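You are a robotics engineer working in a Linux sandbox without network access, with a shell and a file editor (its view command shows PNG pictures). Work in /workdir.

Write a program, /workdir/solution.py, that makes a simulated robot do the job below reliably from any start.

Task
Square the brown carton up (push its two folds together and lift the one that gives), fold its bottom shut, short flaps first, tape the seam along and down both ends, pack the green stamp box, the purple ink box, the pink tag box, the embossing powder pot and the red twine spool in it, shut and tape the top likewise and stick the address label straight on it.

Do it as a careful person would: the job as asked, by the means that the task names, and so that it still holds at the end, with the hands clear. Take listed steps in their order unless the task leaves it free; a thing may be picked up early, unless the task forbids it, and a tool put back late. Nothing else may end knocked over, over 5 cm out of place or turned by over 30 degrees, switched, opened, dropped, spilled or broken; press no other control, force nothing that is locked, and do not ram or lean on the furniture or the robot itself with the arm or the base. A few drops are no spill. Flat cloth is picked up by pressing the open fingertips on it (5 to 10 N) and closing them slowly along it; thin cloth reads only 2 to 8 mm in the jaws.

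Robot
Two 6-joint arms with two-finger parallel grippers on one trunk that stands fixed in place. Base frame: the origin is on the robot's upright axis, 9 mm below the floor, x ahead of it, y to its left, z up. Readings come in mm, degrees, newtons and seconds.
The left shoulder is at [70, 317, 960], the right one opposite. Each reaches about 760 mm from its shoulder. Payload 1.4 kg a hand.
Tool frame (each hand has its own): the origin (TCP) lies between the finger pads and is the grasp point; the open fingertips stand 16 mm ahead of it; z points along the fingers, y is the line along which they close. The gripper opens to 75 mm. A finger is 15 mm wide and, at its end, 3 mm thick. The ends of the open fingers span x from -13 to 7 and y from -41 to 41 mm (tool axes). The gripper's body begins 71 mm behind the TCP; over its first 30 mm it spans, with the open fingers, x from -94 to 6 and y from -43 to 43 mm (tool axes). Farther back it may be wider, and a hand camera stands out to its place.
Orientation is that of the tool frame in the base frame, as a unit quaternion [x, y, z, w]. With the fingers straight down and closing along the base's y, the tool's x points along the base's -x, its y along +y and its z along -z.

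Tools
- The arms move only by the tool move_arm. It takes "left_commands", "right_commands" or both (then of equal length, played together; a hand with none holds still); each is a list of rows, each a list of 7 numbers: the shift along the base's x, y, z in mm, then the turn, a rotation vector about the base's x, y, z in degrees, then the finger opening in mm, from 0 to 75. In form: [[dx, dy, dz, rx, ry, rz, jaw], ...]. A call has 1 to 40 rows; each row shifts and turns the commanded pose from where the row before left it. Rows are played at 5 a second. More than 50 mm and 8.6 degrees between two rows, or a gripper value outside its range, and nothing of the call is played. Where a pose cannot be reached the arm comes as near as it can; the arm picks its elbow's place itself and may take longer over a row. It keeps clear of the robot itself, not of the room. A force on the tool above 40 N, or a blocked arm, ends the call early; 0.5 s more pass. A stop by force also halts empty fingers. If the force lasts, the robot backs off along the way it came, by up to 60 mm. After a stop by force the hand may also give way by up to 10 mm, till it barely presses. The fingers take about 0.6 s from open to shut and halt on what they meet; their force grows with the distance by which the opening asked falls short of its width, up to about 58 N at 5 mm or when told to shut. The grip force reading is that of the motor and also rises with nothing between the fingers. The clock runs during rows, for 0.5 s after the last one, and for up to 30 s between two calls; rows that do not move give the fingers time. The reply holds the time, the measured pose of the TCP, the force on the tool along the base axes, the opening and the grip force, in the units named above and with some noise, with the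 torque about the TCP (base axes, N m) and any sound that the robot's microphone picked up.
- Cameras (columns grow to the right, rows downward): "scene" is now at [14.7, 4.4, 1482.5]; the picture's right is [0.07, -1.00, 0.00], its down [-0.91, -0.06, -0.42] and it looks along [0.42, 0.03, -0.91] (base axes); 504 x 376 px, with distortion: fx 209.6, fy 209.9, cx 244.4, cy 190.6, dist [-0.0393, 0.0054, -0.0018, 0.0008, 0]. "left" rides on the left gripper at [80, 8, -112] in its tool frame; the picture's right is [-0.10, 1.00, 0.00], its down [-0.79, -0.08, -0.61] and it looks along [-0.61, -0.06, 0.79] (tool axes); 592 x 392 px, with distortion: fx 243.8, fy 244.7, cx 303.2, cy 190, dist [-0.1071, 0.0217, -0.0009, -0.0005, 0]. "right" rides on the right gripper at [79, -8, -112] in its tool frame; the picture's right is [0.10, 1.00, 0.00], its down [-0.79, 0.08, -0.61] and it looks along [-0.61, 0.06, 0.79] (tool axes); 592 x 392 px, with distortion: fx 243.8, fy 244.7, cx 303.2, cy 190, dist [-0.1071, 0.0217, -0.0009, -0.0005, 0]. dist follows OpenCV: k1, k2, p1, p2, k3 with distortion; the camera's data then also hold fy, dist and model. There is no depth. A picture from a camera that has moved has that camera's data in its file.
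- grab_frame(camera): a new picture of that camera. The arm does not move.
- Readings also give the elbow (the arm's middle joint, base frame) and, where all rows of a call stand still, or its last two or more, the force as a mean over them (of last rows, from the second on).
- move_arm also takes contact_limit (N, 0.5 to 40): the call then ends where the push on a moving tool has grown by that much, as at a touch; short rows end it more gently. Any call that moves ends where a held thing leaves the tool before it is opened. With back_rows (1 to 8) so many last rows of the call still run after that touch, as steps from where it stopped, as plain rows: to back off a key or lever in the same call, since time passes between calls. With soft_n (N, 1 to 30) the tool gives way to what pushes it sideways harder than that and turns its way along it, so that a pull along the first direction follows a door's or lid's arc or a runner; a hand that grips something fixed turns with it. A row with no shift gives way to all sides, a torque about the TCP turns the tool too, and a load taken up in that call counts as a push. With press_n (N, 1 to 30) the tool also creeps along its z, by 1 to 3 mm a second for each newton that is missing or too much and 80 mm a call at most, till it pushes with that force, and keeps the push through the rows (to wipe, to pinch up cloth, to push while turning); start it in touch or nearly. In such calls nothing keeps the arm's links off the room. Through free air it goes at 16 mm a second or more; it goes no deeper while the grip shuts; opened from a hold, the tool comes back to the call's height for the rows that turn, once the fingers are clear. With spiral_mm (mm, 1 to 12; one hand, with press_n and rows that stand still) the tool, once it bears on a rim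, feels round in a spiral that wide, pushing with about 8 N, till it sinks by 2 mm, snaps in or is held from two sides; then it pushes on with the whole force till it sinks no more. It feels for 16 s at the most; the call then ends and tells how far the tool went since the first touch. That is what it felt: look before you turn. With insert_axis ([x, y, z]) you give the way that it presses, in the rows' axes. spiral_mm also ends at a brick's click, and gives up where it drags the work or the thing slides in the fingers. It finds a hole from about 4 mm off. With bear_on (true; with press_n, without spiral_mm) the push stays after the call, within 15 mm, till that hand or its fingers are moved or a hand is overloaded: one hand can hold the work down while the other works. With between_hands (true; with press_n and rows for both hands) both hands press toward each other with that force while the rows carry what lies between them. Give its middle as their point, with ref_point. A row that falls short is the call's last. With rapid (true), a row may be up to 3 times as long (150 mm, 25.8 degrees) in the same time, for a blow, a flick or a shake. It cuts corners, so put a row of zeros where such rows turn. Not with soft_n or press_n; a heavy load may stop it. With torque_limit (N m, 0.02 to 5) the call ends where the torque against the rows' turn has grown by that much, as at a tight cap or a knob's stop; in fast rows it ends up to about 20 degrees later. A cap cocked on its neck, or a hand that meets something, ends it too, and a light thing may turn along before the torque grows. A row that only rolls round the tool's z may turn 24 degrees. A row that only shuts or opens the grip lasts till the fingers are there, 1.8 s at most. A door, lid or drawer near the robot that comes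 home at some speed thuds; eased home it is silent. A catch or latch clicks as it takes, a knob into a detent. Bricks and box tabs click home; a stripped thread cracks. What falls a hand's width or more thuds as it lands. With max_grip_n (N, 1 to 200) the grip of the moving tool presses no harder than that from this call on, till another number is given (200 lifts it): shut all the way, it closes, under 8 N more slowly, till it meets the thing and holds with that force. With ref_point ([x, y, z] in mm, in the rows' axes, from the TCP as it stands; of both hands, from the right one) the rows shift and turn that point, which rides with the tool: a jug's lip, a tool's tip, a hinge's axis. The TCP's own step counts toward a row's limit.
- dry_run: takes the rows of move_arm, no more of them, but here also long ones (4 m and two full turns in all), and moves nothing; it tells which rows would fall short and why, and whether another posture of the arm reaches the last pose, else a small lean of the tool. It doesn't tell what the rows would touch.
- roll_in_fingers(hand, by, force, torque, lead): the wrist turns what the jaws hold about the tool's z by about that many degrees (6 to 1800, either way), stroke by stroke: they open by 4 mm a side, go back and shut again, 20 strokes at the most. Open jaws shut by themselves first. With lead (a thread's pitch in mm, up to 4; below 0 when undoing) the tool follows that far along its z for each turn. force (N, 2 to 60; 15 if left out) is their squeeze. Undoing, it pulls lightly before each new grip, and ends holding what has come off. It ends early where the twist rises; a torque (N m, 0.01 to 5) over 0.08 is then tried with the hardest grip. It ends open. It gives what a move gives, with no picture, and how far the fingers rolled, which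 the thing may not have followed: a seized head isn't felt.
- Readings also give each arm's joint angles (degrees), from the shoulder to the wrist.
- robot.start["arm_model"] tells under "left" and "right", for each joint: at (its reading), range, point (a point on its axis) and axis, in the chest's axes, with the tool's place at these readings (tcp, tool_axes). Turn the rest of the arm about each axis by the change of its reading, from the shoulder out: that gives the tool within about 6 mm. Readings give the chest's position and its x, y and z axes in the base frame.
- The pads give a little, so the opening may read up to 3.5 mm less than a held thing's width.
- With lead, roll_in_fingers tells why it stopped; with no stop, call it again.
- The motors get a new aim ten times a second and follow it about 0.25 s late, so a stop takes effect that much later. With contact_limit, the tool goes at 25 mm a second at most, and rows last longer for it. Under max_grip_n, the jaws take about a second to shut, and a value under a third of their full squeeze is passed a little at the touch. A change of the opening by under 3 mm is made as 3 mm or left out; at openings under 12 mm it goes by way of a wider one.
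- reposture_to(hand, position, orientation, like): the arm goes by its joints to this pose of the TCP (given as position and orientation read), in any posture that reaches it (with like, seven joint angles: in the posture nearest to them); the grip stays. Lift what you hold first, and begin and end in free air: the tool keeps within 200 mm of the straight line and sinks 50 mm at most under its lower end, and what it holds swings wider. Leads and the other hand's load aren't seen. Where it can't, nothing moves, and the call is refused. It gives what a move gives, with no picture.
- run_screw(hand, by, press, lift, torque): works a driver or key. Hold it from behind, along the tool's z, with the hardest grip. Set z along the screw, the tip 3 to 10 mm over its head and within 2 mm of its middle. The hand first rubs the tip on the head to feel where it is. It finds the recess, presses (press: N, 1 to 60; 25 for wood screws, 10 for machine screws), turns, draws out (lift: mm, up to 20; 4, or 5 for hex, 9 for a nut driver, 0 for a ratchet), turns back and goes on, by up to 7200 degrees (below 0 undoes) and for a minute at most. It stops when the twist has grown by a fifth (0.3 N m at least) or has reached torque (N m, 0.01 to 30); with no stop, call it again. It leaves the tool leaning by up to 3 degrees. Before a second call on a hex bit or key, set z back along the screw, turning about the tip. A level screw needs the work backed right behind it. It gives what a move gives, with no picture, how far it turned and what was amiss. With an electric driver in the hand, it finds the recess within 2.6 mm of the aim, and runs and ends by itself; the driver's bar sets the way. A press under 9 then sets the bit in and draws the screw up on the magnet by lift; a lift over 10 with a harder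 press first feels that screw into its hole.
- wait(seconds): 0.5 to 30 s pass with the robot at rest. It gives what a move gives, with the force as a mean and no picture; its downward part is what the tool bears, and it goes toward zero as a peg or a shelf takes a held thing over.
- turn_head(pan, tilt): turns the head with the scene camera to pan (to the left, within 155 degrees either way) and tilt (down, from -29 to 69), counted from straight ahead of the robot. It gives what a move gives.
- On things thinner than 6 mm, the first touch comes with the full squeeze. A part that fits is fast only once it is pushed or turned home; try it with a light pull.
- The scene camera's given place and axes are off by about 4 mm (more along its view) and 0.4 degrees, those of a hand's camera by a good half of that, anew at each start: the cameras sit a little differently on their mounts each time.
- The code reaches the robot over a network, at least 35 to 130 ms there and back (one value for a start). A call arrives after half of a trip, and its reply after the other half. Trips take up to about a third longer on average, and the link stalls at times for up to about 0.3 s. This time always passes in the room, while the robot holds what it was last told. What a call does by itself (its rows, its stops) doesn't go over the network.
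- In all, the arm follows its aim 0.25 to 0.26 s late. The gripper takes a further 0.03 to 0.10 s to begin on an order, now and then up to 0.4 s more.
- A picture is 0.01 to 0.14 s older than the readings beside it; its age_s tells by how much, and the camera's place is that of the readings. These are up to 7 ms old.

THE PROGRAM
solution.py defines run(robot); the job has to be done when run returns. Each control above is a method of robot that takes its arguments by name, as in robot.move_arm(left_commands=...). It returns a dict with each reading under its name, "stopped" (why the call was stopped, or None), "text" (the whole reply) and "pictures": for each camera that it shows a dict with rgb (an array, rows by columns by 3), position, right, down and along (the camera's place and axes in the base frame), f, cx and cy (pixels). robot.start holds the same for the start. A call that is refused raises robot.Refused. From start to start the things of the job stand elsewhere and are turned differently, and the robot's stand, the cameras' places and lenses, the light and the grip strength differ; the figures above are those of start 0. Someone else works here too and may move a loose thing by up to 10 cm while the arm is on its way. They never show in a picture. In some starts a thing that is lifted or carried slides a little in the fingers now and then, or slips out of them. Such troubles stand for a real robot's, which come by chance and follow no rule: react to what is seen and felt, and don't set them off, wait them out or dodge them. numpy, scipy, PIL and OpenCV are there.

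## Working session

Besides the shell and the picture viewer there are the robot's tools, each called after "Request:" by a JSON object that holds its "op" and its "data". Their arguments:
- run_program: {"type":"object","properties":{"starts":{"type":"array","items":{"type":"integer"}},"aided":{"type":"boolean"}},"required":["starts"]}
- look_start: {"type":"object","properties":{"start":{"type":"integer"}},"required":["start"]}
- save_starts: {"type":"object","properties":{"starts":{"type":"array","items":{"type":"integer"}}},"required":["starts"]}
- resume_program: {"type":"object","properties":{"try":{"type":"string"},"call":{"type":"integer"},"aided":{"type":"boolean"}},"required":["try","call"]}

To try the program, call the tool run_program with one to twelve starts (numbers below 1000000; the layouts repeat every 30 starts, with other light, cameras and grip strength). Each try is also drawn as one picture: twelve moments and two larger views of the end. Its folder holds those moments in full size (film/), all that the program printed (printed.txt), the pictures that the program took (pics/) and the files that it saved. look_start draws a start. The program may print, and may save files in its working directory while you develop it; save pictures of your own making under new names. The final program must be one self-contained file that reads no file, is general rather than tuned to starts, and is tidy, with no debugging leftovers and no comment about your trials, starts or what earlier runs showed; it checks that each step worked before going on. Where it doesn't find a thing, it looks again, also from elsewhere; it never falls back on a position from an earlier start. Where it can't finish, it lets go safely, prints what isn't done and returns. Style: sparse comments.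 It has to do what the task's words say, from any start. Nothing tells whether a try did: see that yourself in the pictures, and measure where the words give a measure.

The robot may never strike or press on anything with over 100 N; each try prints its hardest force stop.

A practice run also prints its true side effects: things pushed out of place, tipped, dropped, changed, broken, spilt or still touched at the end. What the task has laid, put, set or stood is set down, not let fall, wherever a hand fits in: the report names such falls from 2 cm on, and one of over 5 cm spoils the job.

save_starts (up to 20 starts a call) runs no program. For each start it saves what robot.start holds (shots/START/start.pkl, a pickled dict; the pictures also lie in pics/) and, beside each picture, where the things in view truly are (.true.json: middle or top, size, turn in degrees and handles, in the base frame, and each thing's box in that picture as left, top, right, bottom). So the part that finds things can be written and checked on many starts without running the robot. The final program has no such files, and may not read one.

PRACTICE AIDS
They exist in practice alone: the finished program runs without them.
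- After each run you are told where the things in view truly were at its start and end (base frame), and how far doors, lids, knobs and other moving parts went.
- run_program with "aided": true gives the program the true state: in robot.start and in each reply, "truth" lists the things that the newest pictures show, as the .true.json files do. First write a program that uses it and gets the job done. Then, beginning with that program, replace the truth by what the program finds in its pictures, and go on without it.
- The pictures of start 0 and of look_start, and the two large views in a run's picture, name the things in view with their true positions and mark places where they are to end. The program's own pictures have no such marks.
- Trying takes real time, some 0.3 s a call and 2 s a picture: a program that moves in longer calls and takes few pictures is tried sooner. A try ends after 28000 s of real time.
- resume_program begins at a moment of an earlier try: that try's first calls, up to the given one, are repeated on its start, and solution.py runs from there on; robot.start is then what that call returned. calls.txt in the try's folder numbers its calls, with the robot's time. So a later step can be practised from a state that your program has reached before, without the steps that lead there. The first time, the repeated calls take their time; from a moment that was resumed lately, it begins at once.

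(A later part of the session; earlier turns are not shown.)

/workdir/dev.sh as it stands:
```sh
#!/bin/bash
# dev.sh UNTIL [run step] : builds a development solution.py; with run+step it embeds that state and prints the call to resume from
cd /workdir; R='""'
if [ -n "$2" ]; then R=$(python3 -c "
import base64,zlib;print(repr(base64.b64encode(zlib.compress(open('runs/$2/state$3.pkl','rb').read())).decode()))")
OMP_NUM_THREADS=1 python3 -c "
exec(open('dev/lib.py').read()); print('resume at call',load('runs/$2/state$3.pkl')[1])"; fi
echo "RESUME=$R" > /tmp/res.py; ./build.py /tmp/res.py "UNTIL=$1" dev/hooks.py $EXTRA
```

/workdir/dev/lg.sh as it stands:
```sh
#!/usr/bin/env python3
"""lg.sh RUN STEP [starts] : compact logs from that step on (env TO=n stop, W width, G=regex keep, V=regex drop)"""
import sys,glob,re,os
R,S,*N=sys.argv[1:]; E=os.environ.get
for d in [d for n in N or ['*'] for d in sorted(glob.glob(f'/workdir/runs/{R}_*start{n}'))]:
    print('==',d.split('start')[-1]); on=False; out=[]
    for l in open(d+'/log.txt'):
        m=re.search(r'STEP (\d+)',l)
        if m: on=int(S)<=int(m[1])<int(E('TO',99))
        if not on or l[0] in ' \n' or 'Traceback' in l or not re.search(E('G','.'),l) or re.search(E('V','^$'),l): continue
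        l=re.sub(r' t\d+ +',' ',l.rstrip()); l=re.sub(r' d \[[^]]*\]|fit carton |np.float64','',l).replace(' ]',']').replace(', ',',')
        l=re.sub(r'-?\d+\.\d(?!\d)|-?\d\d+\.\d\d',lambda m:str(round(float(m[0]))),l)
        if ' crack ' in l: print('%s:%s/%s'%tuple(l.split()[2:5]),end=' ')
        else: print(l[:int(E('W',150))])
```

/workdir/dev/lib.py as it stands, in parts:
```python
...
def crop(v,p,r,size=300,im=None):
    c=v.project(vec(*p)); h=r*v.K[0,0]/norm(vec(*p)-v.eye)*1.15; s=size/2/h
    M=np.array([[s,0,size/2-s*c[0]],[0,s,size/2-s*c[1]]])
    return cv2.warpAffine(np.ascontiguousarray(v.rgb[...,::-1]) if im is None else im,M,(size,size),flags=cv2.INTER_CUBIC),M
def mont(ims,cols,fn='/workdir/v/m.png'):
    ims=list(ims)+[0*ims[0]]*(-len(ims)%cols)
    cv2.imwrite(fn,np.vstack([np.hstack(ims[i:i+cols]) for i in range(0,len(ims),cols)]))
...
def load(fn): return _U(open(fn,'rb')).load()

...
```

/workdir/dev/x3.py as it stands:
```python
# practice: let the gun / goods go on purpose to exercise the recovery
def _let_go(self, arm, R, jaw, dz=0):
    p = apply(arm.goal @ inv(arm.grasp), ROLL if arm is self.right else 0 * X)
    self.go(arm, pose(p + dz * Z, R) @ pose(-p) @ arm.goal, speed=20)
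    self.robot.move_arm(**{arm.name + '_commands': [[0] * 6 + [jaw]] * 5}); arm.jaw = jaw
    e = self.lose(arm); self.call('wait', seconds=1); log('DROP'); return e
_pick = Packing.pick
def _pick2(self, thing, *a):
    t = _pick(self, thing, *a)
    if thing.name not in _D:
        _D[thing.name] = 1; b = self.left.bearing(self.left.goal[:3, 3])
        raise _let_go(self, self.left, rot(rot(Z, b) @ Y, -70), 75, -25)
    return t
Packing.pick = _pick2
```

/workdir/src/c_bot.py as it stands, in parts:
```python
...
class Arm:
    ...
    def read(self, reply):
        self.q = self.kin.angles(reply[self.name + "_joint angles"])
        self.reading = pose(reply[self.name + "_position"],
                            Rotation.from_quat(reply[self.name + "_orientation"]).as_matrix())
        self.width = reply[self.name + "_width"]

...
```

```bash
cd /workdir && cat dev/lib.py dev/hooks.py; cat src/z_job.py
```

```text
import glob,pickle,json,sys,os,time
for _f in sorted(glob.glob('/workdir/src/*.py')): exec(compile(open(_f).read(),_f,'exec'))
np.set_printoptions(precision=1,suppress=True,linewidth=220)
def start_of(n): return pickle.load(open(f'/workdir/shots/{n%30}/start.pkl','rb'))
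def truth_of(n): return {t['name']:t for c in ('scene','left','right') for t in json.load(open(f'/workdir/shots/{n%30}/pics/000_{c}.true.json'))['things']}
class _R: pass
def load047(n,sel=None):
    start,data=pickle.load(open(f'/workdir/runs/047_start{n}/cal.pkl','rb'))
    r=_R(); r.start=dict(start,pictures=start_of(n)['pictures']); bot=Bot(r); views=[]; truth={}
    for i,d in enumerate(data):
        k=(i-3)//2
        for t in d['truth']: truth[t['name']]=t
        if sel is not None and 0<=k<20 and k not in sel: continue
        for a in bot.arms: a.__dict__.update(d['arms'][a.name])
        v=View(bot,d['cam'],d['pic']); v.k=k; v.truth={t['name']:t for t in d['truth']}; views.append(v)
    return bot,views,truth
S047=[1,3,7,8,12,16,22,25]
def cal047(n):
    bot,views,truth=load047(n); fn=f'/workdir/dev/cache/e{n}.pkl'
    if not os.path.exists(fn):
        global sightings
        _s=sightings; sightings=lambda v: pickle.load(open(f'/workdir/dev/cache/s{n}.pkl','rb'))
        pickle.dump(calibrate(bot,views),open(fn,'wb')); sightings=_s
    r=pickle.load(open(fn,'rb')); apply_errors(bot,views,r[0]); bot.marks=r[3]
    return bot,views,truth
def crop(v,p,r,size=300,im=None):
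    c=v.project(vec(*p)); h=r*v.K[0,0]/norm(vec(*p)-v.eye)*1.15; s=size/2/h
    M=np.array([[s,0,size/2-s*c[0]],[0,s,size/2-s*c[1]]])
    return cv2.warpAffine(np.ascontiguousarray(v.rgb[...,::-1]) if im is None else im,M,(size,size),flags=cv2.INTER_CUBIC),M
def mont(ims,cols,fn='/workdir/v/m.png'):
    ims=list(ims)+[0*ims[0]]*(-len(ims)%cols)
    cv2.imwrite(fn,np.vstack([np.hstack(ims[i:i+cols]) for i in range(0,len(ims),cols)]))
def overlay(v,solids,p,r,size=450):
    im,M=crop(v,p,r,size); o=Outline(v,solids,4)
    if len(o.points):
      for u,i,s in zip(v.project(o.points)@M[:,:2].T+M[:,2],o.inner,o.support()):
        cv2.circle(im,tuple((u*16).astype(int)),16,(255,255,0) if i else (0,255,0) if s>.3 else (0,0,255),-1,cv2.LINE_AA,4)
    return im
def oldview(f,bot=[]):
    if not bot: r=_R(); r.start=start_of(9); bot.append(Bot(r))
    b=bot[0]; p=pickle.load(open(f,'rb')); v=View(b,'scene',p); v.pose=p['C']; v.eye=v.pose[:3,3]
    v.balls=np.vstack([a.kin.balls(a.kin.solve(p['hands'][a.name])[0],20) for a in b.arms])
    v.truth={t['name'].replace('brown carton ',''):t for t in p['truth']}
    return v
def layout(n):
    T=truth_of(n)
    if n in S047: T=dict({t['name']:t for d in pickle.load(open(f'/workdir/runs/047_start{n}/cal.pkl','rb'))[1] for t in d['truth']},**T)
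    zt=[t['foot_top_z'][0]-6*k.endswith(('box','pot','spool')) for k,t in T.items() if 'foot_top_z' in t and k!='address label'][0]; L={'table':zt}
    P={'':(0,0),' back bottom flap':(150,-88.5),' left bottom flap':(-30,-85),' back wall':(150,0),' left wall':(-30,0),' back top flap':(150,88.5),' left top flap':(-30,85),' front bottom flap':(0,-88.5),' right bottom flap':(180,-85)}
    a,b=np.array([(complex(*p)-75,complex(*T['brown carton'+k]['centre'][:2])) for k,p in P.items() if 'brown carton'+k in T]).T
    r=((b-b.mean())*(a-a.mean()).conj()).sum(); r/=abs(r); c=b.mean()-r*a.mean(); L['flat']=vec(c.real,c.imag,zt,np.angle(r,deg=True))
    if 'red tape gun' in T: g=T['red tape gun']; L['gun']=vec(*g['handles'][0],g['yaw'])
    if 'order goods board' in T: t=T['order goods board']; L['tray']=vec(*t['centre'][:2],zt,t['yaw'])
    if 'address label' in T: t=T['address label']; L['label']=vec(*t['centre'],t['yaw']+90)
    for k,t in T.items():
        if k.endswith(('box','pot','spool')): L[k]=vec(*t['centre'][:2],t['foot_top_z'][0],t['yaw'])
    return L
class _U(pickle.Unpickler):
    def persistent_load(s, name): return globals().get(name)
def load(fn): return _U(open(fn,'rb')).load()

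def survey_of(n):
    fs=sorted(glob.glob(f'/workdir/runs/*_start{n}/survey.pkl'))
    vs=load(fs[-1])
    for v in vs: v.arm=v.rgb.shape[1]!=504
    return vs
# ---- dev hooks (never in the final program)
import pickle, base64, zlib, io, time, traceback
np.set_printoptions(precision=1, suppress=True, linewidth=220)
_D = dict(n=0, t=0, k=0, truth={})
def log(*a):
    s = " ".join(" ".join(str(x).split()) if isinstance(x, np.ndarray) else '%.2f' % x if isinstance(x, float) else str(x) for x in a).replace('[ ', '[').replace('. ', ' ').replace('.]', ']')
    with open("log.txt", "a") as f: f.write('%d t%.0f %s\n' % (_D['n'], _D['t'], s))
class _Spy:
    def __init__(s, r): s.r = r; s.start = r.start; s.Refused = r.Refused
    def __getattr__(s, name):
        def f(**kw):
            r = getattr(s.r, name)(**kw); _D['n'] += 1; _D['t'] = r.get('time_s', _D['t'])
            for t in r.get('truth') or []: _D['truth'][t['name']] = dict(t, n=_D['n'])
            odd = {k: r[k] for k in r if k not in ('text', 'time_s', 'chest position', 'chest axes', 'head pan, tilt', 'truth', 'pictures', 'taken', 'stops so far', 'hardest press of base, trunk or arm so far') and r[k] is not None and not k.endswith(('_position', '_orientation', '_ft_force', '_wrist_torque', '_width', '_grasp_force', '_joint angles', '_elbow', "tool's z of", 'mean force'))}
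            for h in 'left','right':
                if name!='grab_frame' and norm(vec(*r.get(h+'_ft_force',(0,0,0))))>28: log('  FORCE',h,r[h+'_ft_force'],r[h+'_joint angles'])
            if odd: log('  !!', odd)
            return r
        return f
def _strip(v):
    w = object.__new__(View); w.__dict__ = {k: x for k, x in v.__dict__.items() if k not in ('bot', 'arm', 'colours', 'clear')}; return w
class _P(pickle.Pickler):
    def persistent_id(s, o):
        if isinstance(o, _Spy): return '_robot'
        if (isinstance(o, type) or type(o) is type(log)) and globals().get(o.__name__) is o and o.__module__ == log.__module__: return o.__name__
class _U(pickle.Unpickler):
    def persistent_load(s, name): return globals().get(name)
def dump(o, fn):
    with open(fn, 'wb') as f: _P(f).dump(o)
def _overlay(v, solids, size=400):
    c = np.vstack([s.corners for s in solids]); p = (c.min(0) + c.max(0)) / 2; r = max(norm(c - p).max(), 60)
    u = v.project(p); s = size / 2.2 / (r * v.K[0, 0] / norm(p - v.eye)); M = np.array([[s, 0, size / 2 - s * u[0]], [0, s, size / 2 - s * u[1]]])
    im = cv2.warpAffine(np.ascontiguousarray(v.rgb[..., ::-1]), M, (size, size), flags=cv2.INTER_CUBIC); o = Outline(v, solids, 4)
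    for u, i, s in zip(v.project(o.points) @ M[:, :2].T + M[:, 2], o.inner, o.support() if len(o.points) else []):
        cv2.circle(im, tuple((u * 16).astype(int)), 10, (255, 255, 0) if i else (0, 255, 0) if s > .3 else (0, 0, 255), -1, cv2.LINE_AA, 4)
    return im
def snap(views, solids): cv2.imwrite('g%03d.jpg' % _D['n'], np.hstack([_overlay(v, solids) for v in views[:3]])); dump((solids, [_strip(v) for v in views]), 'g%03d.pkl' % _D['n'])
def _true(name):
    T = {k: t for k, t in _D['truth'].items() if t['n'] > _D['n'] - 3}
    if name == 'carton':
        t = T.get('brown carton inside')
        return (str(t['top']) + ' %d ' % t['yaw'] if t else '') + ' '.join('%s=%d' % (''.join(w[0] for w in n.split()[2:]).upper()[:2], t['now']) for n, t in sorted(T.items()) if 'now' in t and abs(t['now']) > 1.5 and 'back wall' not in n and 'right wall' not in n and not (abs(t['now'] - 90) < 1.1 and ('left' in n or 'right' in n)))
    return [(t.get('handles', [t['centre']])[0], t['yaw']) for k, t in T.items() if name in k] or ''
def _watch(cls):
    old = cls.fit
    def fit(self, views, *a, **kw):
        before = self.values.copy(); ok = old(self, views, *a, **kw)
        if type(self).fit is fit:
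            log('  fit', self.name, 'ok' if ok else 'NO', float(self.score), self.values, 'd', (self.values - before)[:4], _true(self.name))
            fn = 'f%03d_%s' % (_D['n'], self.name.split()[0])
            cv2.imwrite(fn + '.jpg', np.hstack([_overlay(v, self.solids) for v in views[:3]]))
            dump((self, before, [_strip(v) for v in views[:3]], a, kw), fn + '.pkl')
        return ok
    cls.fit = fit
def run(robot):
    for cls in (Thing, Carton): _watch(cls)
    globals()['_robot'] = spy = _Spy(robot)
    if RESUME:
        job, _D['n'], first = _U(io.BytesIO(zlib.decompress(base64.b64decode(RESUME)))).load()
    else: job, first = Job(spy), 0
    _cal = calibrate
    def cal(bot, views):
        r = _cal(bot, views); dump([_strip(v) for v in views], 'survey.pkl'); log('  cal', bot.left.offset, bot.right.offset); return r
    globals()['calibrate'] = cal
    try:
        for i, (words, step) in enumerate(job.steps() + [('end', lambda: None)]):
            if i < first: continue
            dump((job, _D['n'], i), 'state%d.pkl' % i)
            if i > UNTIL: break
            log('STEP', i, words); step()
        print('reached', i, _D['n'], _D['t'])
    except Exception as e:
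        log('FAILED', traceback.format_exc(-3)); print('FAILED', i, _D['n'], repr(e))
class Job(Labelling):
    def steps(self):
        return [("look at the bench", partial(self.insist, self.survey)),
                ("square the carton up", self.square),
                ("stand it bottom up", partial(self.insist, self.stand_up)),
                ("fold its bottom shut", self.fold_flaps),
                ("tape its bottom", self.tape),
                ("turn it over", self.turn_over),
                ("pack the goods", self.pack),
                ("fold its top shut", self.fold_flaps),
                ("tape its top", self.tape),
                ("stick the label on", self.stick_label)]

    def let_go(self):
        """Puts back what the hands hold and takes them away."""
        def put_label():
            T = self.feeder.frame @ self.laying(*LAYING[-1])
            self.reach({right: shifted(T, 100 * Z)})
            self.go(right, T, speed=6)
            right.release()
            self.go(right, T, shifted(T, -50 * self.feeder.frame[:3, 0]), jaw=15, speed=6)

        left, right = self.arms
        actions = [lambda: self.both(lambda arm: [arm.pose, shifted(arm.pose, 50 * Z)], speed=10)]
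        actions += [partial(self.put, self.origin)] if left.thing else []
        actions += [self.put_gun if right.thing is self.gun else put_label] if right.thing else []
        for action in actions + [self.park]:
            try:
                action()
            except Failed as trouble:
                print(f"While letting go: {trouble}.")


def run(robot):
    job = Job(robot)
    steps = job.steps()
    for i, (_, step) in enumerate(steps):
        try:
            step()
        except Failed as trouble:
            job.let_go()
            print(f"Stopped because {trouble}. Not done: {'; '.join(words for words, _ in steps[i:])}.")
            return
    print("The carton is packed, taped and labelled.")
```

```bash
cd /workdir && ls runs/068_start27 | grep -v '^[fg][0-9]'; python3 - <<'E'
import cv2,glob,numpy as np
ims=[]
for n in (27,41,42):
    f=sorted(glob.glob(f'runs/068_start{n}/pics/*_scene.png'))[-3 if n!=42 else -2]
    im=cv2.imread(f); print(f); ims.append(cv2.resize(im[100:330,200:460],None,fx=2,fy=2,interpolation=cv2.INTER_CUBIC))
cv2.imwrite('v/m.png',np.hstack(ims))
E
for n in 27 41; do grep "tape gun NO" runs/068_start$n/log.txt | tail -4 | cut -c1-200; done
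```

```text
calls.txt
film
film.png
log.txt
pics
printed.txt
solution.py
state0.pkl
state1.pkl
state2.pkl
state3.pkl
state4.pkl
survey.pkl
runs/068_start27/pics/351_scene.png
runs/068_start41/pics/266_scene.png
runs/068_start42/pics/280_scene.png
337 t866   fit tape gun NO 0.00 [293.8 -373.4 776.5 -12.1] d [0 0 0 0] 
337 t866   fit tape gun NO 0.01 [293.8 -373.4 776.5 -12.1] d [0 0 0 0] 
337 t866   fit tape gun NO 0.00 [293.8 -373.4 776.5 -12.1] d [0 0 0 0] 
337 t866   fit tape gun NO 0.01 [293.8 -373.4 776.5 -12.1] d [0 0 0 0] 
248 t661   fit tape gun NO 0.23 [416.7 -263.9 772.3 -7.1] d [0 0 0 0] 
248 t661   fit tape gun NO 0.28 [416.7 -263.9 772.3 -7.1] d [0 0 0 0] 
248 t661   fit tape gun NO 0.17 [416.7 -263.9 772.3 -7.1] d [0 0 0 0] 
248 t661   fit tape gun NO 0.24 [416.7 -263.9 772.3 -7.1] d [0 0 0 0] 
```

View /workdir/v/m.png

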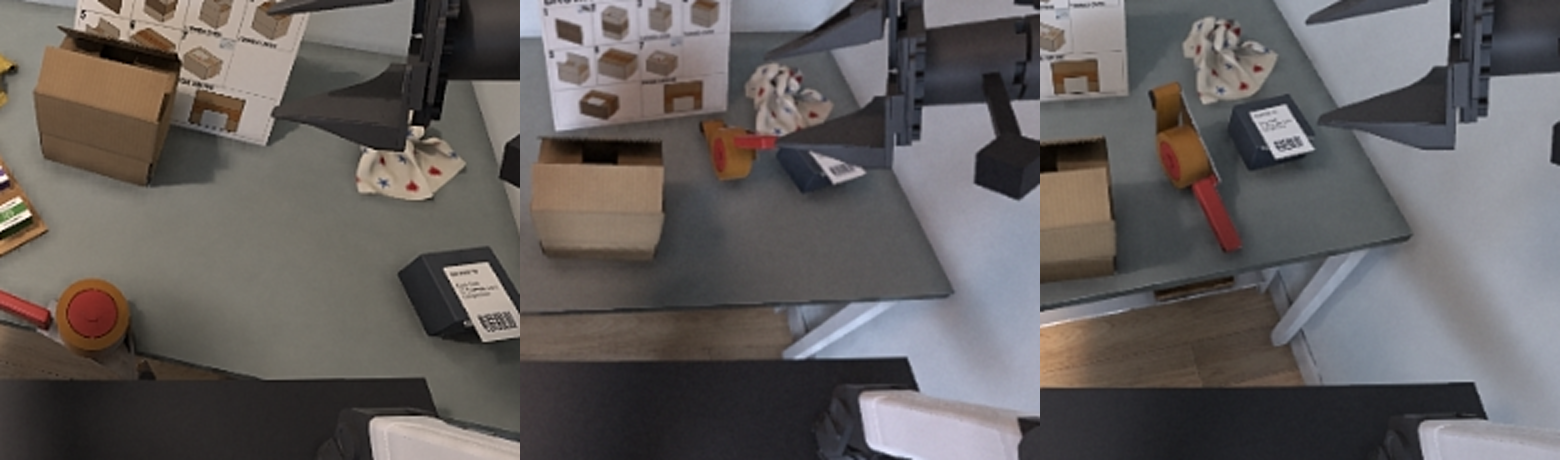

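```bash
cd /workdir; cat src/j_pack.py; EXTRA=dev/x3.py ./dev.sh 6
```

```text
# ---------------------------------------------------------------- packing

FLOOR = 7


def grasps_of(thing):
    """Poses of the tool in the thing's frame, each with the width gripped and a price for being awkward."""
    length, width, height = np.ptp(thing.corners, axis=0)
    ways = [(0, width, 0)] + [(90, length, 40)] * bool(width + 5 < length < 68)
    return [(tip_at(max(height - 20, 5) * Z, rot(Z, turn) @ rot(Y, tilt) @ DOWN), span, price + ((tilt - 8) / 8) ** 2)
            for turn, span, price in ways for tilt in range(-45, 26, 5)]


def splayer(arm, angle, up=0):
    s, c = sincos(angle)
    return tip_at((-20, arm.side * (100 + 55 * s), 55 * c + up), slanted(0, 80 - 5 * arm.side))


def slots(across, places, leans):
    """Where a thing may be let go in the carton, tilted with the hand so that the wrist clears the far flap."""
    return [pose((across, side * along, 0), rot(Y, -lean) @ rot(Z, turn))
            for along in places for side in (1, -1) for lean in leans for turn in (90, -90)]


class Packing(Taping):
    def splay(self, arm, other):
        """Bends a short flap outward, to make room for the hand, while the other hand holds the carton back."""
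        carton, i = self.carton, self.flap_toward(arm.side * self.across()[:3, 1])
        self.approach(carton, lambda: {hand: self.rim_frame() @ splayer(hand, -15, 55) for hand in self.arms}, "scene")
        F, angles = self.rim_frame(), range(-15, 91, 7)
        pushes, stay = [np.clip(0.5 + a / 4, 0, 6.5) * arm.side * rot(X, -arm.side * a) @ Y for a in angles], F @ splayer(other, 0, -55)
        self.move({arm: [F @ splayer(arm, -15)], other: [F @ splayer(other, -15), stay]}, 15)
        self.move({arm: [(F @ splayer(arm, a), F[:3, :3] @ push) for a, push in zip(angles, pushes)],
                   other: [(stay, -push[1] * F[:3, 1]) for push in pushes]}, 15)
        self.move({arm: [F @ splayer(arm, a) for a in range(80, 0, -14)] + [F @ splayer(arm, 10, 70)],
                   other: [stay] * 3 + [F @ splayer(other, -10, up) for up in range(-30, 70, 30)]}, 15)
        carton.flaps[i] = -45
        self.park(self.right)
        self.find(carton, "scene", self.right, loose=(0, 2))
        if carton.flaps[i] > -32:
            raise Failed("a short flap does not stay open")

    def prices(self, thing, poses, picking):
        """For each grasp and each of these poses, how awkward it is to pick the thing up or to set it down there."""
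        left, rows = self.left, []
        solids = self.obstacles(thing, self.tray, self.carton) + self.carton.solids[:4] + self.carton.solids[5::2]
        crowding = lack(clearance(carried(poses, as_balls(thing.corners)), solids), 7)
        for grasp, width, awkward in grasps_of(thing):
            q, margin = left.kin.solve(poses @ grasp)
            room = left.room(q, solids, jaw=min(width + 22 * picking, 75))
            rows.append(lack(room, 7) + 3 * lack(margin, 7) + (0 if picking else awkward + crowding))
        return np.array(rows)

    def plan_transfer(self, thing, targets, onward=0):
        """The cheapest way to take the thing to one of these poses: price, pick, grasp, width and target."""
        alike = thing.frame @ frame(0, 0, 0, np.arange(0, 360, thing.period or 15))
        picks, places = self.prices(thing, alike, True), self.prices(thing, targets, False) + onward
        totals = picks.min(1) + places.min(1)
        i = totals.argmin()
        return totals[i], alike[picks[i].argmin()], *grasps_of(thing)[i][:2], targets[places[i].argmin()]

    def pick(self, thing, targets, onward=0):
        left = self.left

        def hover():
            self.plan = _, pick, grasp, width, _ = self.plan_transfer(thing, targets, onward)
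            left.jaw, self.turn = min(width + 22, 75), heading(pick) - heading(thing.frame)
            return {left: shifted(pick @ grasp, 75 * Z + 25 * (pick @ grasp)[:3, 0])}

        self.approach(thing, hover, left, jaw=None)
        price, _, grasp, width, target = self.plan
        log("  plan", thing.name, price, to_rotvec(grasp[:3, :3] @ DOWN.T), apply(inv(self.across()), target[:3, 3]))
        T = turned(thing.frame, self.turn) @ grasp
        self.go(left, shifted(T, 38 * Z), speed=18)
        self.settle(left)
        if not (self.go(left, T, speed=8) and -5 < self.grip(left, 0, max_grip_n=10) - width < 3):
            self.grip(left, min(width + 22, 75))
            self.go(left, shifted(T, 85 * Z), speed=12)
            raise Failed(f"the {thing.name} cannot be gripped")
        log("  gripped", left.width, apply(inv(T), left.pose[:3, 3]))
        left.hold(thing, grasp @ pose(apply(inv(T), left.pose[:3, 3]) * (1, 0, 1)))
        self.origin = T @ inv(grasp)
        self.go(left, shifted(T, 90 * Z), speed=16)
        return target

    def set_down(self, target):
        left, thing, width = self.left, self.left.thing, self.left.width
        T = target @ left.grasp
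        above = shifted(T, 50 * Z + 35 * target[:3, 2] * (1, 1, 0))
        start = left.goal
        self.go(left, above, speed=16)
        self.settle(left, times=1)
        self.go(left, shifted(T, 8 * Z), (T, -1.2 * Z), speed=7)
        log("  set", left.pose[:3, 3] - T[:3, 3], left.width)
        if left.pose[2, 3] > T[2, 3] + 12:
            self.go(left, above, start, speed=12)
            self.gauge(left, "scene", left)
            raise Failed(f"the {thing.name} cannot be set down")
        left.release()
        self.grip(left, min(width + 12, 75))
        self.go(left, T, above, start, speed=14)
        thing.values = vec(*target[:2, 3], apply(target, thing.corners)[:, 2].min(), heading(target))

    def put(self, target):
        self.reach({self.left: shifted(target @ self.left.grasp, 90 * Z)})
        self.set_down(target)

    def spare_spots(self, thing):
        """Poses on the tray and to its right where a thing may be set down for a better hold of it."""
        steps = grid(range(-255, 256, 30), range(-285, 286, 30), [0], range(0, 360, 30))
        on_tray = (abs(carried(frame(*steps.T), as_balls(thing.corners))[..., :2]) < (81, 134)).all((1, 2))
        spots = self.tray.frame @ frame(*(steps + np.outer(on_tray, (0, 0, 6, 0))).T)
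        p = spots[:, :3, 3]
        beside = (abs(steps[:, :2]) > (140, 194)).any(1) & ((p - self.tray.values[:3]) @ self.edge[:3, 1] < 60) & (self.depth(p) > 50)
        near = (abs(norm((p - self.left.kin.base)[:, :2]) - 370) < 125) & (norm(p - self.carton.values[:3]) > 170)
        return np.concatenate([spots[near & (on_tray | beside)], [thing.frame]])

    def stow(self, thing, choices):
        def hover():
            T = slot @ left.grasp
            return {left: self.across() @ shifted(T, vec(-0.4 * T[0, 3], 0, 205))}

        left = self.left
        if left.thing:
            self.put(self.origin)
        if thing.lost:
            self.search(thing)
        targets = self.across() @ [shifted(T, (FLOOR - apply(T, thing.corners)[:, 2].min()) * Z) for T in choices]
        direct = self.plan_transfer(thing, targets)[0]
        if direct > 80 and (abs(apply(inv(self.across()), thing.values[:3])) < (HALF_WIDTH, HALF_LENGTH, 40)).all():
            return
        if direct > 25:
            spots, places = self.spare_spots(thing), self.prices(thing, targets, False).min(1, keepdims=True)
            onward = np.min([self.prices(thing, turned(spots, yaw), True) + places for yaw in (0, 180)], (0, 1))
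            if self.plan_transfer(thing, spots, onward)[0] < direct - 15:
                self.put(self.pick(thing, spots, onward))
        slot = inv(self.across()) @ self.pick(thing, targets)
        self.approach(self.carton, hover, "scene", self.right)
        self.set_down(self.across() @ slot)
        thing.fit(self.look(left), 20, 20)

    def pack(self):
        def crowding(F):
            tips = carried(F, grid((-76, 0, 76), [160], [50], [0]))
            return lack(np.min([norm(tips[..., :2] - thing.values[:2]).min(-1) for thing in self.goods], 0), 125) / 8

        left, right = self.arms
        poses = [(arm, splayer(arm, angle, up)) for arm in self.arms for angle, up in ((-15, 55), (90, 0))]
        poses += [(left, slot @ tip_at(20 * Z, rot(Y, 10) @ DOWN)) for slot in slots(0, [64], [10])[::3]]
        place = self.best_place(poses, left.bearing(self.station[:3, 3]), crowding)
        yaw = self.carton.values[3]
        self.face(yaw + wrap(heading(place) + 90 - yaw, 180), place[:3, 3], (14, 6))
        self.insist(self.splay, left, right)
        self.insist(self.splay, right, left)
        far, middle, ends = slots(49, (40, 48, 56), (20, 24)), slots(-3, (0, 8), (7, 10, 13)), slots(-3, (64, 72), (7, 10, 13))
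        for thing, choices in zip(self.goods, (far, far, ends, ends, middle)):
            self.insist(self.stow, thing, choices)
        self.things = [thing for thing in self.things if thing not in self.goods]
```

Request:
{"op": "run_program", "data": {"starts": [43,46], "aided": true}}

```text
start 43: the program ran to its end; ended at 940 s after 501 calls; force stops 0; side effects: order powder was dropped, not set down; embossing powder pot was let fall 6 cm into its place; picture: runs/069_start43/film.png
truly, at the start (base frame, mm): green stamp box middle [516.0, 579.0, 758.0], turned -13.0 degrees; brown carton inside top [474.0, 161.0, 816.0], turned -77.0 degrees; purple ink box middle [496.0, 493.0, 756.0], turned -13.0 degrees; pink tag box middle [476.0, 406.0, 754.0], turned -13.0 degrees; embossing powder pot middle [586.0, 520.0, 762.0], turned -13.0 degrees; red twine spool middle [565.0, 427.0, 763.0], turned -13.0 degrees; address label middle [623.0, -340.0, 812.0], turned -65.0 degrees; brown carton back bottom flap middle [464.0, 5.0, 748.0], turned to 0.0 degrees (shut 90.0, open 0.0); brown carton right bottom flap middle [474.0, -23.0, 742.0], turned to -0.0 degrees (shut 90.0, open 0.0); brown carton front bottom flap middle [431.0, 151.0, 739.0], turned to 0.0 degrees (shut 90.0, open 0.0); brown carton left bottom flap middle [428.0, 182.0, 745.0], turned to 0.0 degrees (shut 90.0, open 0.0); brown carton back wall middle [550.0, 25.0, 748.0], turned to 178.0 degrees (shut 90.0, open 0.0); brown carton left wall middle [511.0, 200.0, 745.0], turned to 2.0 degrees (shut 90.0, open 0.0); red tape gun middle [584.0, -149.0, 766.0], turned 2.0 degrees; brown carton back top flap middle [637.0, 44.0, 748.0], turned to 0.0 degrees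 (shut 90.0, open 0.0); brown carton front top flap middle [604.0, 190.0, 739.0], turned to 0.0 degrees (shut 90.0, open 0.0)
truly, at the end (base frame, mm): brown carton middle [388.0, 50.0, 790.0], turned 65.0 degrees; green stamp box middle [538.0, 584.0, 758.0], turned -12.0 degrees; brown carton inside top [457.0, 17.0, 745.0], turned 65.0 degrees; purple ink box middle [514.0, 32.0, 757.0], turned -116.0 degrees; pink tag box middle [483.0, -38.0, 755.0], turned 64.0 degrees; embossing powder pot middle [552.0, 504.0, 764.0], turned -64.0 degrees; red twine spool middle [600.0, 434.0, 763.0], turned -13.0 degrees; address label middle [623.0, -340.0, 812.0], turned -65.0 degrees; yellow t-shirt middle [757.0, 613.0, 759.0], its own corners (two of the hem, then the upper outer ends) [[736.0, 560.0, 739.0], [699.0, 616.0, 739.0], [721.0, 655.0, 738.0], [836.0, 545.0, 738.0]], the middle of its top edge [745.0, 641.0, 767.0], 28% lying open; order goods board middle [559.0, 487.0, 742.0], turned -13.0 degrees; brown carton left top flap middle [400.0, -105.0, 862.0], turned to -47.6 degrees (shut 90.0, open 0.0); brown carton right top flap middle [516.0, 141.0, 861.0], turned to -49.7 degrees (shut 90.0, open 0.0); brown carton front top flap middle [389.0, 50.0, 878.0], turned to 0.9 degrees (shut 90.0, open 0.0); carton leaflet middle [899.0, 81.0, 870.0], turned -73.0 degrees
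truly, parts that move: brown carton back bottom flap turns from 90 (shut) to 0 (open) degrees: 0 at the start, -1.5 to 90.6 on the way, 90 at the end; brown carton right bottom flap turns from 90 (shut) to 0 (open) degrees: -0 at the start, -0 to 101 on the way, 89.7 at the end; brown carton front bottom flap turns from 90 (shut) to 0 (open) degrees: 0 at the start, -1.5 to 90.3 on the way, 90 at the end; brown carton left bottom flap turns from 90 (shut) to 0 (open) degrees: 0 at the start, 0 to 100.8 on the way, 89.7 at the end; brown carton back wall turns from 90 (shut) to 0 (open) degrees: 178 at the start, 45 to 178 on the way, 90.2 at the end; brown carton left wall turns from 90 (shut) to 0 (open) degrees: 2 at the start, 2 to 111.4 on the way, 89.8 at the end; brown carton back top flap turns from 90 (shut) to 0 (open) degrees: 0 at the start, -1.4 to 2.2 on the way, 0.3 at the end; brown carton front top flap turns from 90 (shut) to 0 (open) degrees: 0 at the start, -0.1 to 6.2 on the way, 0.9 at the end
FAILED 6 501 Failed('the embossing powder pot cannot be gripped')

start 46: the program ran to its end; ended at 869 s after 473 calls; force stops 0; side effects: embossing powder pot was let fall 5 cm into its place; picture: runs/069_start46/film.png
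truly, at the start (base frame, mm): brown carton middle [480.0, -71.0, 736.0], turned -105.0 degrees; green stamp box middle [617.0, 190.0, 755.0], turned -114.0 degrees; brown carton inside top [437.0, -59.0, 813.0], turned -105.0 degrees; purple ink box middle [536.0, 226.0, 753.0], turned -114.0 degrees; pink tag box middle [454.0, 262.0, 751.0], turned -114.0 degrees; embossing powder pot middle [545.0, 132.0, 759.0], turned -114.0 degrees; red twine spool middle [458.0, 170.0, 760.0], turned -114.0 degrees; brown carton back bottom flap middle [357.0, -193.0, 745.0], turned to 0.0 degrees (shut 90.0, open 0.0); brown carton right bottom flap middle [353.0, -223.0, 739.0], turned to -0.0 degrees (shut 90.0, open 0.0); brown carton back wall middle [442.0, -216.0, 745.0], turned to 178.0 degrees (shut 90.0, open 0.0); brown carton front bottom flap middle [394.0, -48.0, 736.0], turned to 0.0 degrees (shut 90.0, open 0.0); brown carton left bottom flap middle [406.0, -20.0, 743.0], turned to 0.0 degrees (shut 90.0, open 0.0); brown carton back top flap middle [528.0, -238.0, 745.0], turned to 0.0 degrees (shut 90.0, open 0.0); brown carton left wall middle [488.0, -42.0, 743.0], turned to 2.0 degrees (shut 90.0, open 0.0); red tape gun middle [388.0, -388.0, 763.0], turned -3.0 degrees; brown carton front top flap middle [566.0, -93.0, 736.0], turned to 0.0 degrees (shut 90.0, open 0.0)
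truly, at the end (base frame, mm): brown carton middle [379.0, -7.0, 787.0], turned 50.0 degrees; green stamp box middle [621.0, 186.0, 755.0], turned -113.0 degrees; brown carton inside top [437.0, -57.0, 742.0], turned 50.0 degrees; purple ink box middle [495.0, -58.0, 754.0], turned 49.0 degrees; pink tag box middle [447.0, -116.0, 752.0], turned -130.0 degrees; embossing powder pot middle [570.0, 181.0, 761.0], turned -14.0 degrees; red twine spool middle [463.0, 164.0, 760.0], turned -118.0 degrees; address label middle [364.0, -576.0, 810.0], turned -117.0 degrees; brown carton left top flap middle [351.0, -159.0, 860.0], turned to -46.3 degrees (shut 90.0, open 0.0); brown carton front top flap middle [379.0, -7.0, 876.0], turned to 0.4 degrees (shut 90.0, open 0.0); brown carton back top flap middle [496.0, -106.0, 876.0], turned to 0.5 degrees (shut 90.0, open 0.0)
truly, parts that move: brown carton back bottom flap turns from 90 (shut) to 0 (open) degrees: 0 at the start, -1.3 to 90.5 on the way, 90 at the end; brown carton right bottom flap turns from 90 (shut) to 0 (open) degrees: -0 at the start, -0 to 97.6 on the way, 89.7 at the end; brown carton back wall turns from 90 (shut) to 0 (open) degrees: 178 at the start, 45 to 178 on the way, 90.4 at the end; brown carton front bottom flap turns from 90 (shut) to 0 (open) degrees: 0 at the start, -1.5 to 90.3 on the way, 90 at the end; brown carton left bottom flap turns from 90 (shut) to 0 (open) degrees: 0 at the start, 0 to 97.3 on the way, 89.7 at the end; brown carton back top flap turns from 90 (shut) to 0 (open) degrees: 0 at the start, -1.1 to 1 on the way, 0.5 at the end; brown carton left wall turns from 90 (shut) to 0 (open) degrees: 2 at the start, 2 to 109.5 on the way, 89.6 at the end; brown carton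 front top flap turns from 90 (shut) to 0 (open) degrees: 0 at the start, 0 to 4.8 on the way, 0.4 at the end
FAILED 6 473 Failed('the embossing powder pot is not to be seen')
```

```bash
cd /workdir && V="STEP|heard|carton|^$" W=150 dev/lg.sh 069 6 | grep -v " NO 0.[012]" | awk '/==/{print} /DROP/{c++} {print}' | grep -v "^[0-9]* ok" | head -150
```

```text
== 43
== 43
289 place 79 [-12 0 0 4]
294 clamp [2 111 2] [3 -111 -1]
314 fit purple ink box ok 0.72 [494 486 737 -14] [([496,493,756],-13)]
314 plan purple ink box 2.70 [0 -5 0] [-322 388 -1]
319 gripped 37 [1 -4 3]
323 DROP
323 TROUBLE the purple ink box slipped out of the fingers
330 fit purple ink box ok 0.64 [507 510 734 18] [([503,512,756],18)]
330 fit purple ink box ok 0.40 [510 499 735 17] [([503,512,756],18)]
332 fit purple ink box ok 0.70 [503 508 736 18] [([503,512,756],18)]
332 plan purple ink box 5.12 [0 -10 0] [-322 388 -1]
337 gripped 38 [0 -1 1]
342 set [-4 -2 -3] 38
346 fit purple ink box ok 0.69 [326 503 732 -13] [([326,506,750],-12)]
346 plan purple ink box 0.06 [0 10 0] [49 40 15]
351 gripped 37 [0 -2 2]
358 set [-4 0 -1] 37
361 fit purple ink box ok 0.71 [513 26 740 -116] [([513,33,757],-116)]
363 fit pink tag box ok 0.64 [496 446 733 -14] [([497,451,754],-14)]
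365 fit pink tag box ok 0.77 [500 447 736 -14] [([497,451,754],-14)]
365 plan pink tag box 53 [0 -20 0] [49 -40 14]
370 gripped 41 [-1 -1 1]
374 DROP
374 TROUBLE the pink tag box slipped out of the fingers
381 fit pink tag box ok 0.62 [513 472 734 12] [([508,474,754],13)]
381 fit pink tag box NO 0.37 [499 447 736 -14] [([508,474,754],13)]
383 fit pink tag box ok 0.69 [509 469 736 12] [([508,474,754],13)]
383 plan pink tag box 5.28 [0 -10 0] [-321 388 -1]
388 gripped 41 [0 -2 0]
393 set [-4 -2 -4] 41
397 fit pink tag box ok 0.69 [327 504 731 -13] [([326,506,748],-13)]
397 plan pink tag box 0.22 [0 5 0] [49 -40 16]
402 gripped 42 [0 -2 1]
409 set [0 2 0] 42
412 fit pink tag box ok 0.59 [484 -42 740 64] [([483,-38,755],64)]
414 fit embossing powder pot ok 0.54 [584 512 736 -13] [([586,520,762],-13)]
414 plan embossing powder pot 18 [0 -25 0] [-3 64 9]
419 gripped 40 [3 1 4]
423 DROP
423 TROUBLE the embossing powder pot slipped out of the fingers
430 fit embossing powder pot NO 0.37 [594 518 736 -13] [([547,503,764],-66)]
430 fit embossing powder pot NO 0.37 [594 518 736 -13] [([547,503,764],-66)]
430 fit embossing powder pot ok 0.45 [778 523 736 167] [([547,503,764],-66)]
432 fit embossing powder pot NO 0.38 [778 523 736 167] [([547,503,764],-66)]
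439 fit embossing powder pot NO 0.40 [778 523 736 167] [([547,503,764],-66)]
439 fit embossing powder pot ok 0.52 [745 480 736 62] [([547,503,764],-66)]
439 fit embossing powder pot ok 0.46 [776 522 736 167] [([547,503,764],-66)]
449 fit embossing powder pot ok 0.44 [751 490 736 62] [([547,503,764],-66)]
449 fit embossing powder pot ok 0.49 [751 484 736 62] [([547,503,764],-66)]
449 fit embossing powder pot ok 0.47 [782 529 736 -58] [([547,503,764],-66)]
459 fit embossing powder pot NO 0.37 [751 490 736 62] [([547,503,764],-66)]
459 fit embossing powder pot ok 0.49 [749 488 735 62] [([547,503,764],-66)]
460 plan embossing powder pot 15830 [0 -45 0] [-3 -72 10]
467 TROUBLE the embossing powder pot cannot be gripped
476 fit embossing powder pot ok 0.46 [754 494 735 62] [([547,503,764],-66)]
476 fit embossing powder pot ok 0.52 [751 486 735 61] [([547,503,764],-66)]
476 fit embossing powder pot ok 0.49 [781 527 735 -98] [([547,503,764],-66)]
477 plan embossing powder pot 6182 [0 -45 0] [-322 388 -1]
484 TROUBLE the embossing powder pot cannot be gripped
493 fit embossing powder pot ok 0.44 [746 483 735 62] [([552,504,764],-64)]
493 fit embossing powder pot ok 0.55 [751 484 735 61] [([552,504,764],-64)]
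494 plan embossing powder pot 15899 [0 -45 0] [-322 388 -1]
501 TROUBLE the embossing powder pot cannot be gripped
<run_path>.Failed: the embossing powder pot cannot be gripped
== 46
== 46
318 place 740 [-12 0 0 0]
323 clamp [0 113 -1] [7 -108 2]
343 fit purple ink box ok 0.51 [528 227 738 66] [([536,226,753],-114)]
343 plan purple ink box 0.06 [0 10 0] [49 40 15]
348 gripped 37 [2 1 1]
352 DROP
352 TROUBLE the purple ink box slipped out of the fingers
359 fit purple ink box ok 0.54 [537 226 739 64] [([547,225,753],-116)]
361 fit purple ink box ok 0.50 [539 225 738 64] [([547,225,753],-116)]
361 plan purple ink box 0.06 [0 10 0] [49 40 15]
366 gripped 38 [0 -2 3]
373 set [-4 -3 -1] 38
376 fit purple ink box ok 0.75 [486 -58 738 -131] [([494,-57,754],49)]
378 fit pink tag box ok 0.63 [446 263 738 66] [([454,262,751],-114)]
378 plan pink tag box 0.22 [0 5 0] [49 -40 16]
383 gripped 42 [0 1 3]
387 DROP
387 TROUBLE the pink tag box slipped out of the fingers
394 fit pink tag box ok 0.66 [462 240 739 19] [([472,239,751],-160)]
394 fit pink tag box NO 0.32 [448 263 738 66] [([472,239,751],-160)]
396 fit pink tag box ok 0.64 [463 239 739 20] [([472,239,751],-160)]
396 plan pink tag box 0.22 [0 5 0] [49 -40 16]
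401 gripped 41 [0 1 3]
408 set [0 2 0] 41
411 fit pink tag box ok 0.55 [439 -116 739 50] [([447,-116,752],-130)]
413 fit embossing powder pot ok 0.55 [537 134 738 66] [([546,132,759],-114)]
413 plan embossing powder pot 0.77 [0 15 0] [-3 64 10]
418 gripped 40 [-1 -1 3]
422 DROP
422 TROUBLE the embossing powder pot slipped out of the fingers
429 fit embossing powder pot NO 0.36 [545 134 738 66] [([570,181,761],-14)]
434 fit embossing powder pot NO 0.37 [545 134 738 66] [([570,181,761],-14)]
439 fit embossing powder pot NO 0.35 [545 134 738 66] [([570,181,761],-14)]
439 fit embossing powder pot NO 0.30 [545 134 738 66] [([570,181,761],-14)]
439 TROUBLE the embossing powder pot is not to be seen
446 fit embossing powder pot NO 0.37 [545 134 738 66] [([570,181,761],-14)]
451 fit embossing powder pot NO 0.36 [545 134 738 66] [([570,181,761],-14)]
456 fit embossing powder pot NO 0.35 [545 134 738 66] [([570,181,761],-14)]
456 fit embossing powder pot NO 0.30 [545 134 738 66] [([570,181,761],-14)]
456 TROUBLE the embossing powder pot is not to be seen
463 fit embossing powder pot NO 0.36 [545 134 738 66] [([570,181,761],-14)]
468 fit embossing powder pot NO 0.33 [545 134 738 66] [([570,181,761],-14)]
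473 fit embossing powder pot NO 0.35 [545 134 738 66] [([570,181,761],-14)]
473 fit embossing powder pot NO 0.30 [545 134 738 66] [([570,181,761],-14)]
473 TROUBLE the embossing powder pot is not to be seen
<run_path>.Failed: the embossing powder pot is not to be seen
```

```bash
cd /workdir && cat > dev/t60.py <<'E'
exec(open('/workdir/dev/lib.py').read())
ims=[]
for fn,p in (('069_start43/f430_embossing',(545,497,760)),('069_start46/f429_embossing',(562,183,760))):
    th,before,views,a,kw=load(f'runs/{fn}.pkl')
    for v in views[:2]: ims.append(crop(v,p,70,400)[0])
mont(ims,4)
E
OMP_NUM_THREADS=1 python3 dev/t60.py; grep -l "slipped" runs/06[0-6]_*/log.txt | while read f; do echo $f; grep -A4 "slipped" $f | grep -v "tape gun\|gauge\|carton" | cut -c1-160| head -8; done
```

```text
runs/062_start27/log.txt
runs/062_start33/log.txt
runs/062_start35/log.txt
387 t725   TROUBLE the green stamp box slipped out of the fingers
390 t732   fit green stamp box NO 0.06 [436.3 -36.2 745.5 -68.7] d [0 0 0 0] [([533.0, 425.0, 763.0], -70.0)]
397 t740   fit green stamp box NO 0.04 [436.3 -36.2 745.5 -68.7] d [0 0 0 0] [([533.0, 425.0, 763.0], -70.0)]
402 t745   fit green stamp box NO 0.05 [436.3 -36.2 745.5 -68.7] d [0 0 0 0] [([533.0, 425.0, 763.0], -70.0)]
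407 t750   fit green stamp box NO 0.04 [436.3 -36.2 745.5 -68.7] d [0 0 0 0] [([533.0, 425.0, 763.0], -70.0)]
runs/062_start61/log.txt
runs/063_start27/log.txt
304 t592   TROUBLE the purple ink box slipped out of the fingers
307 t595   fit purple ink box ok 0.69 [526.6 174 751.4 -56 ] d [2.9 -6.2 0.2 1.9] [([525.0, 177.0, 769.0], 124.0)]
307 t595   plan purple ink box 0.44 [0 5 0] [49 40 14.7]
312 t602   gripped 37.50 [-1.3 -2.4 3.1]
--
runs/063_start33/log.txt
370 t691   TROUBLE the embossing powder pot slipped out of the fingers
373 t692   fit embossing powder pot ok 0.87 [580.6 272.6 735.4 24.6] d [-0.1 0 -0.6 0 ] [([583.0, 269.0, 759.0], -158.0)]
373 t692   plan embossing powder pot 0.06 [0 10 0] [-3 64 9.4]
378 t699   gripped 39.90 [-1 0.7 4 ]
--
runs/066_start41/log.txt
runs/066_start45/log.txt
```

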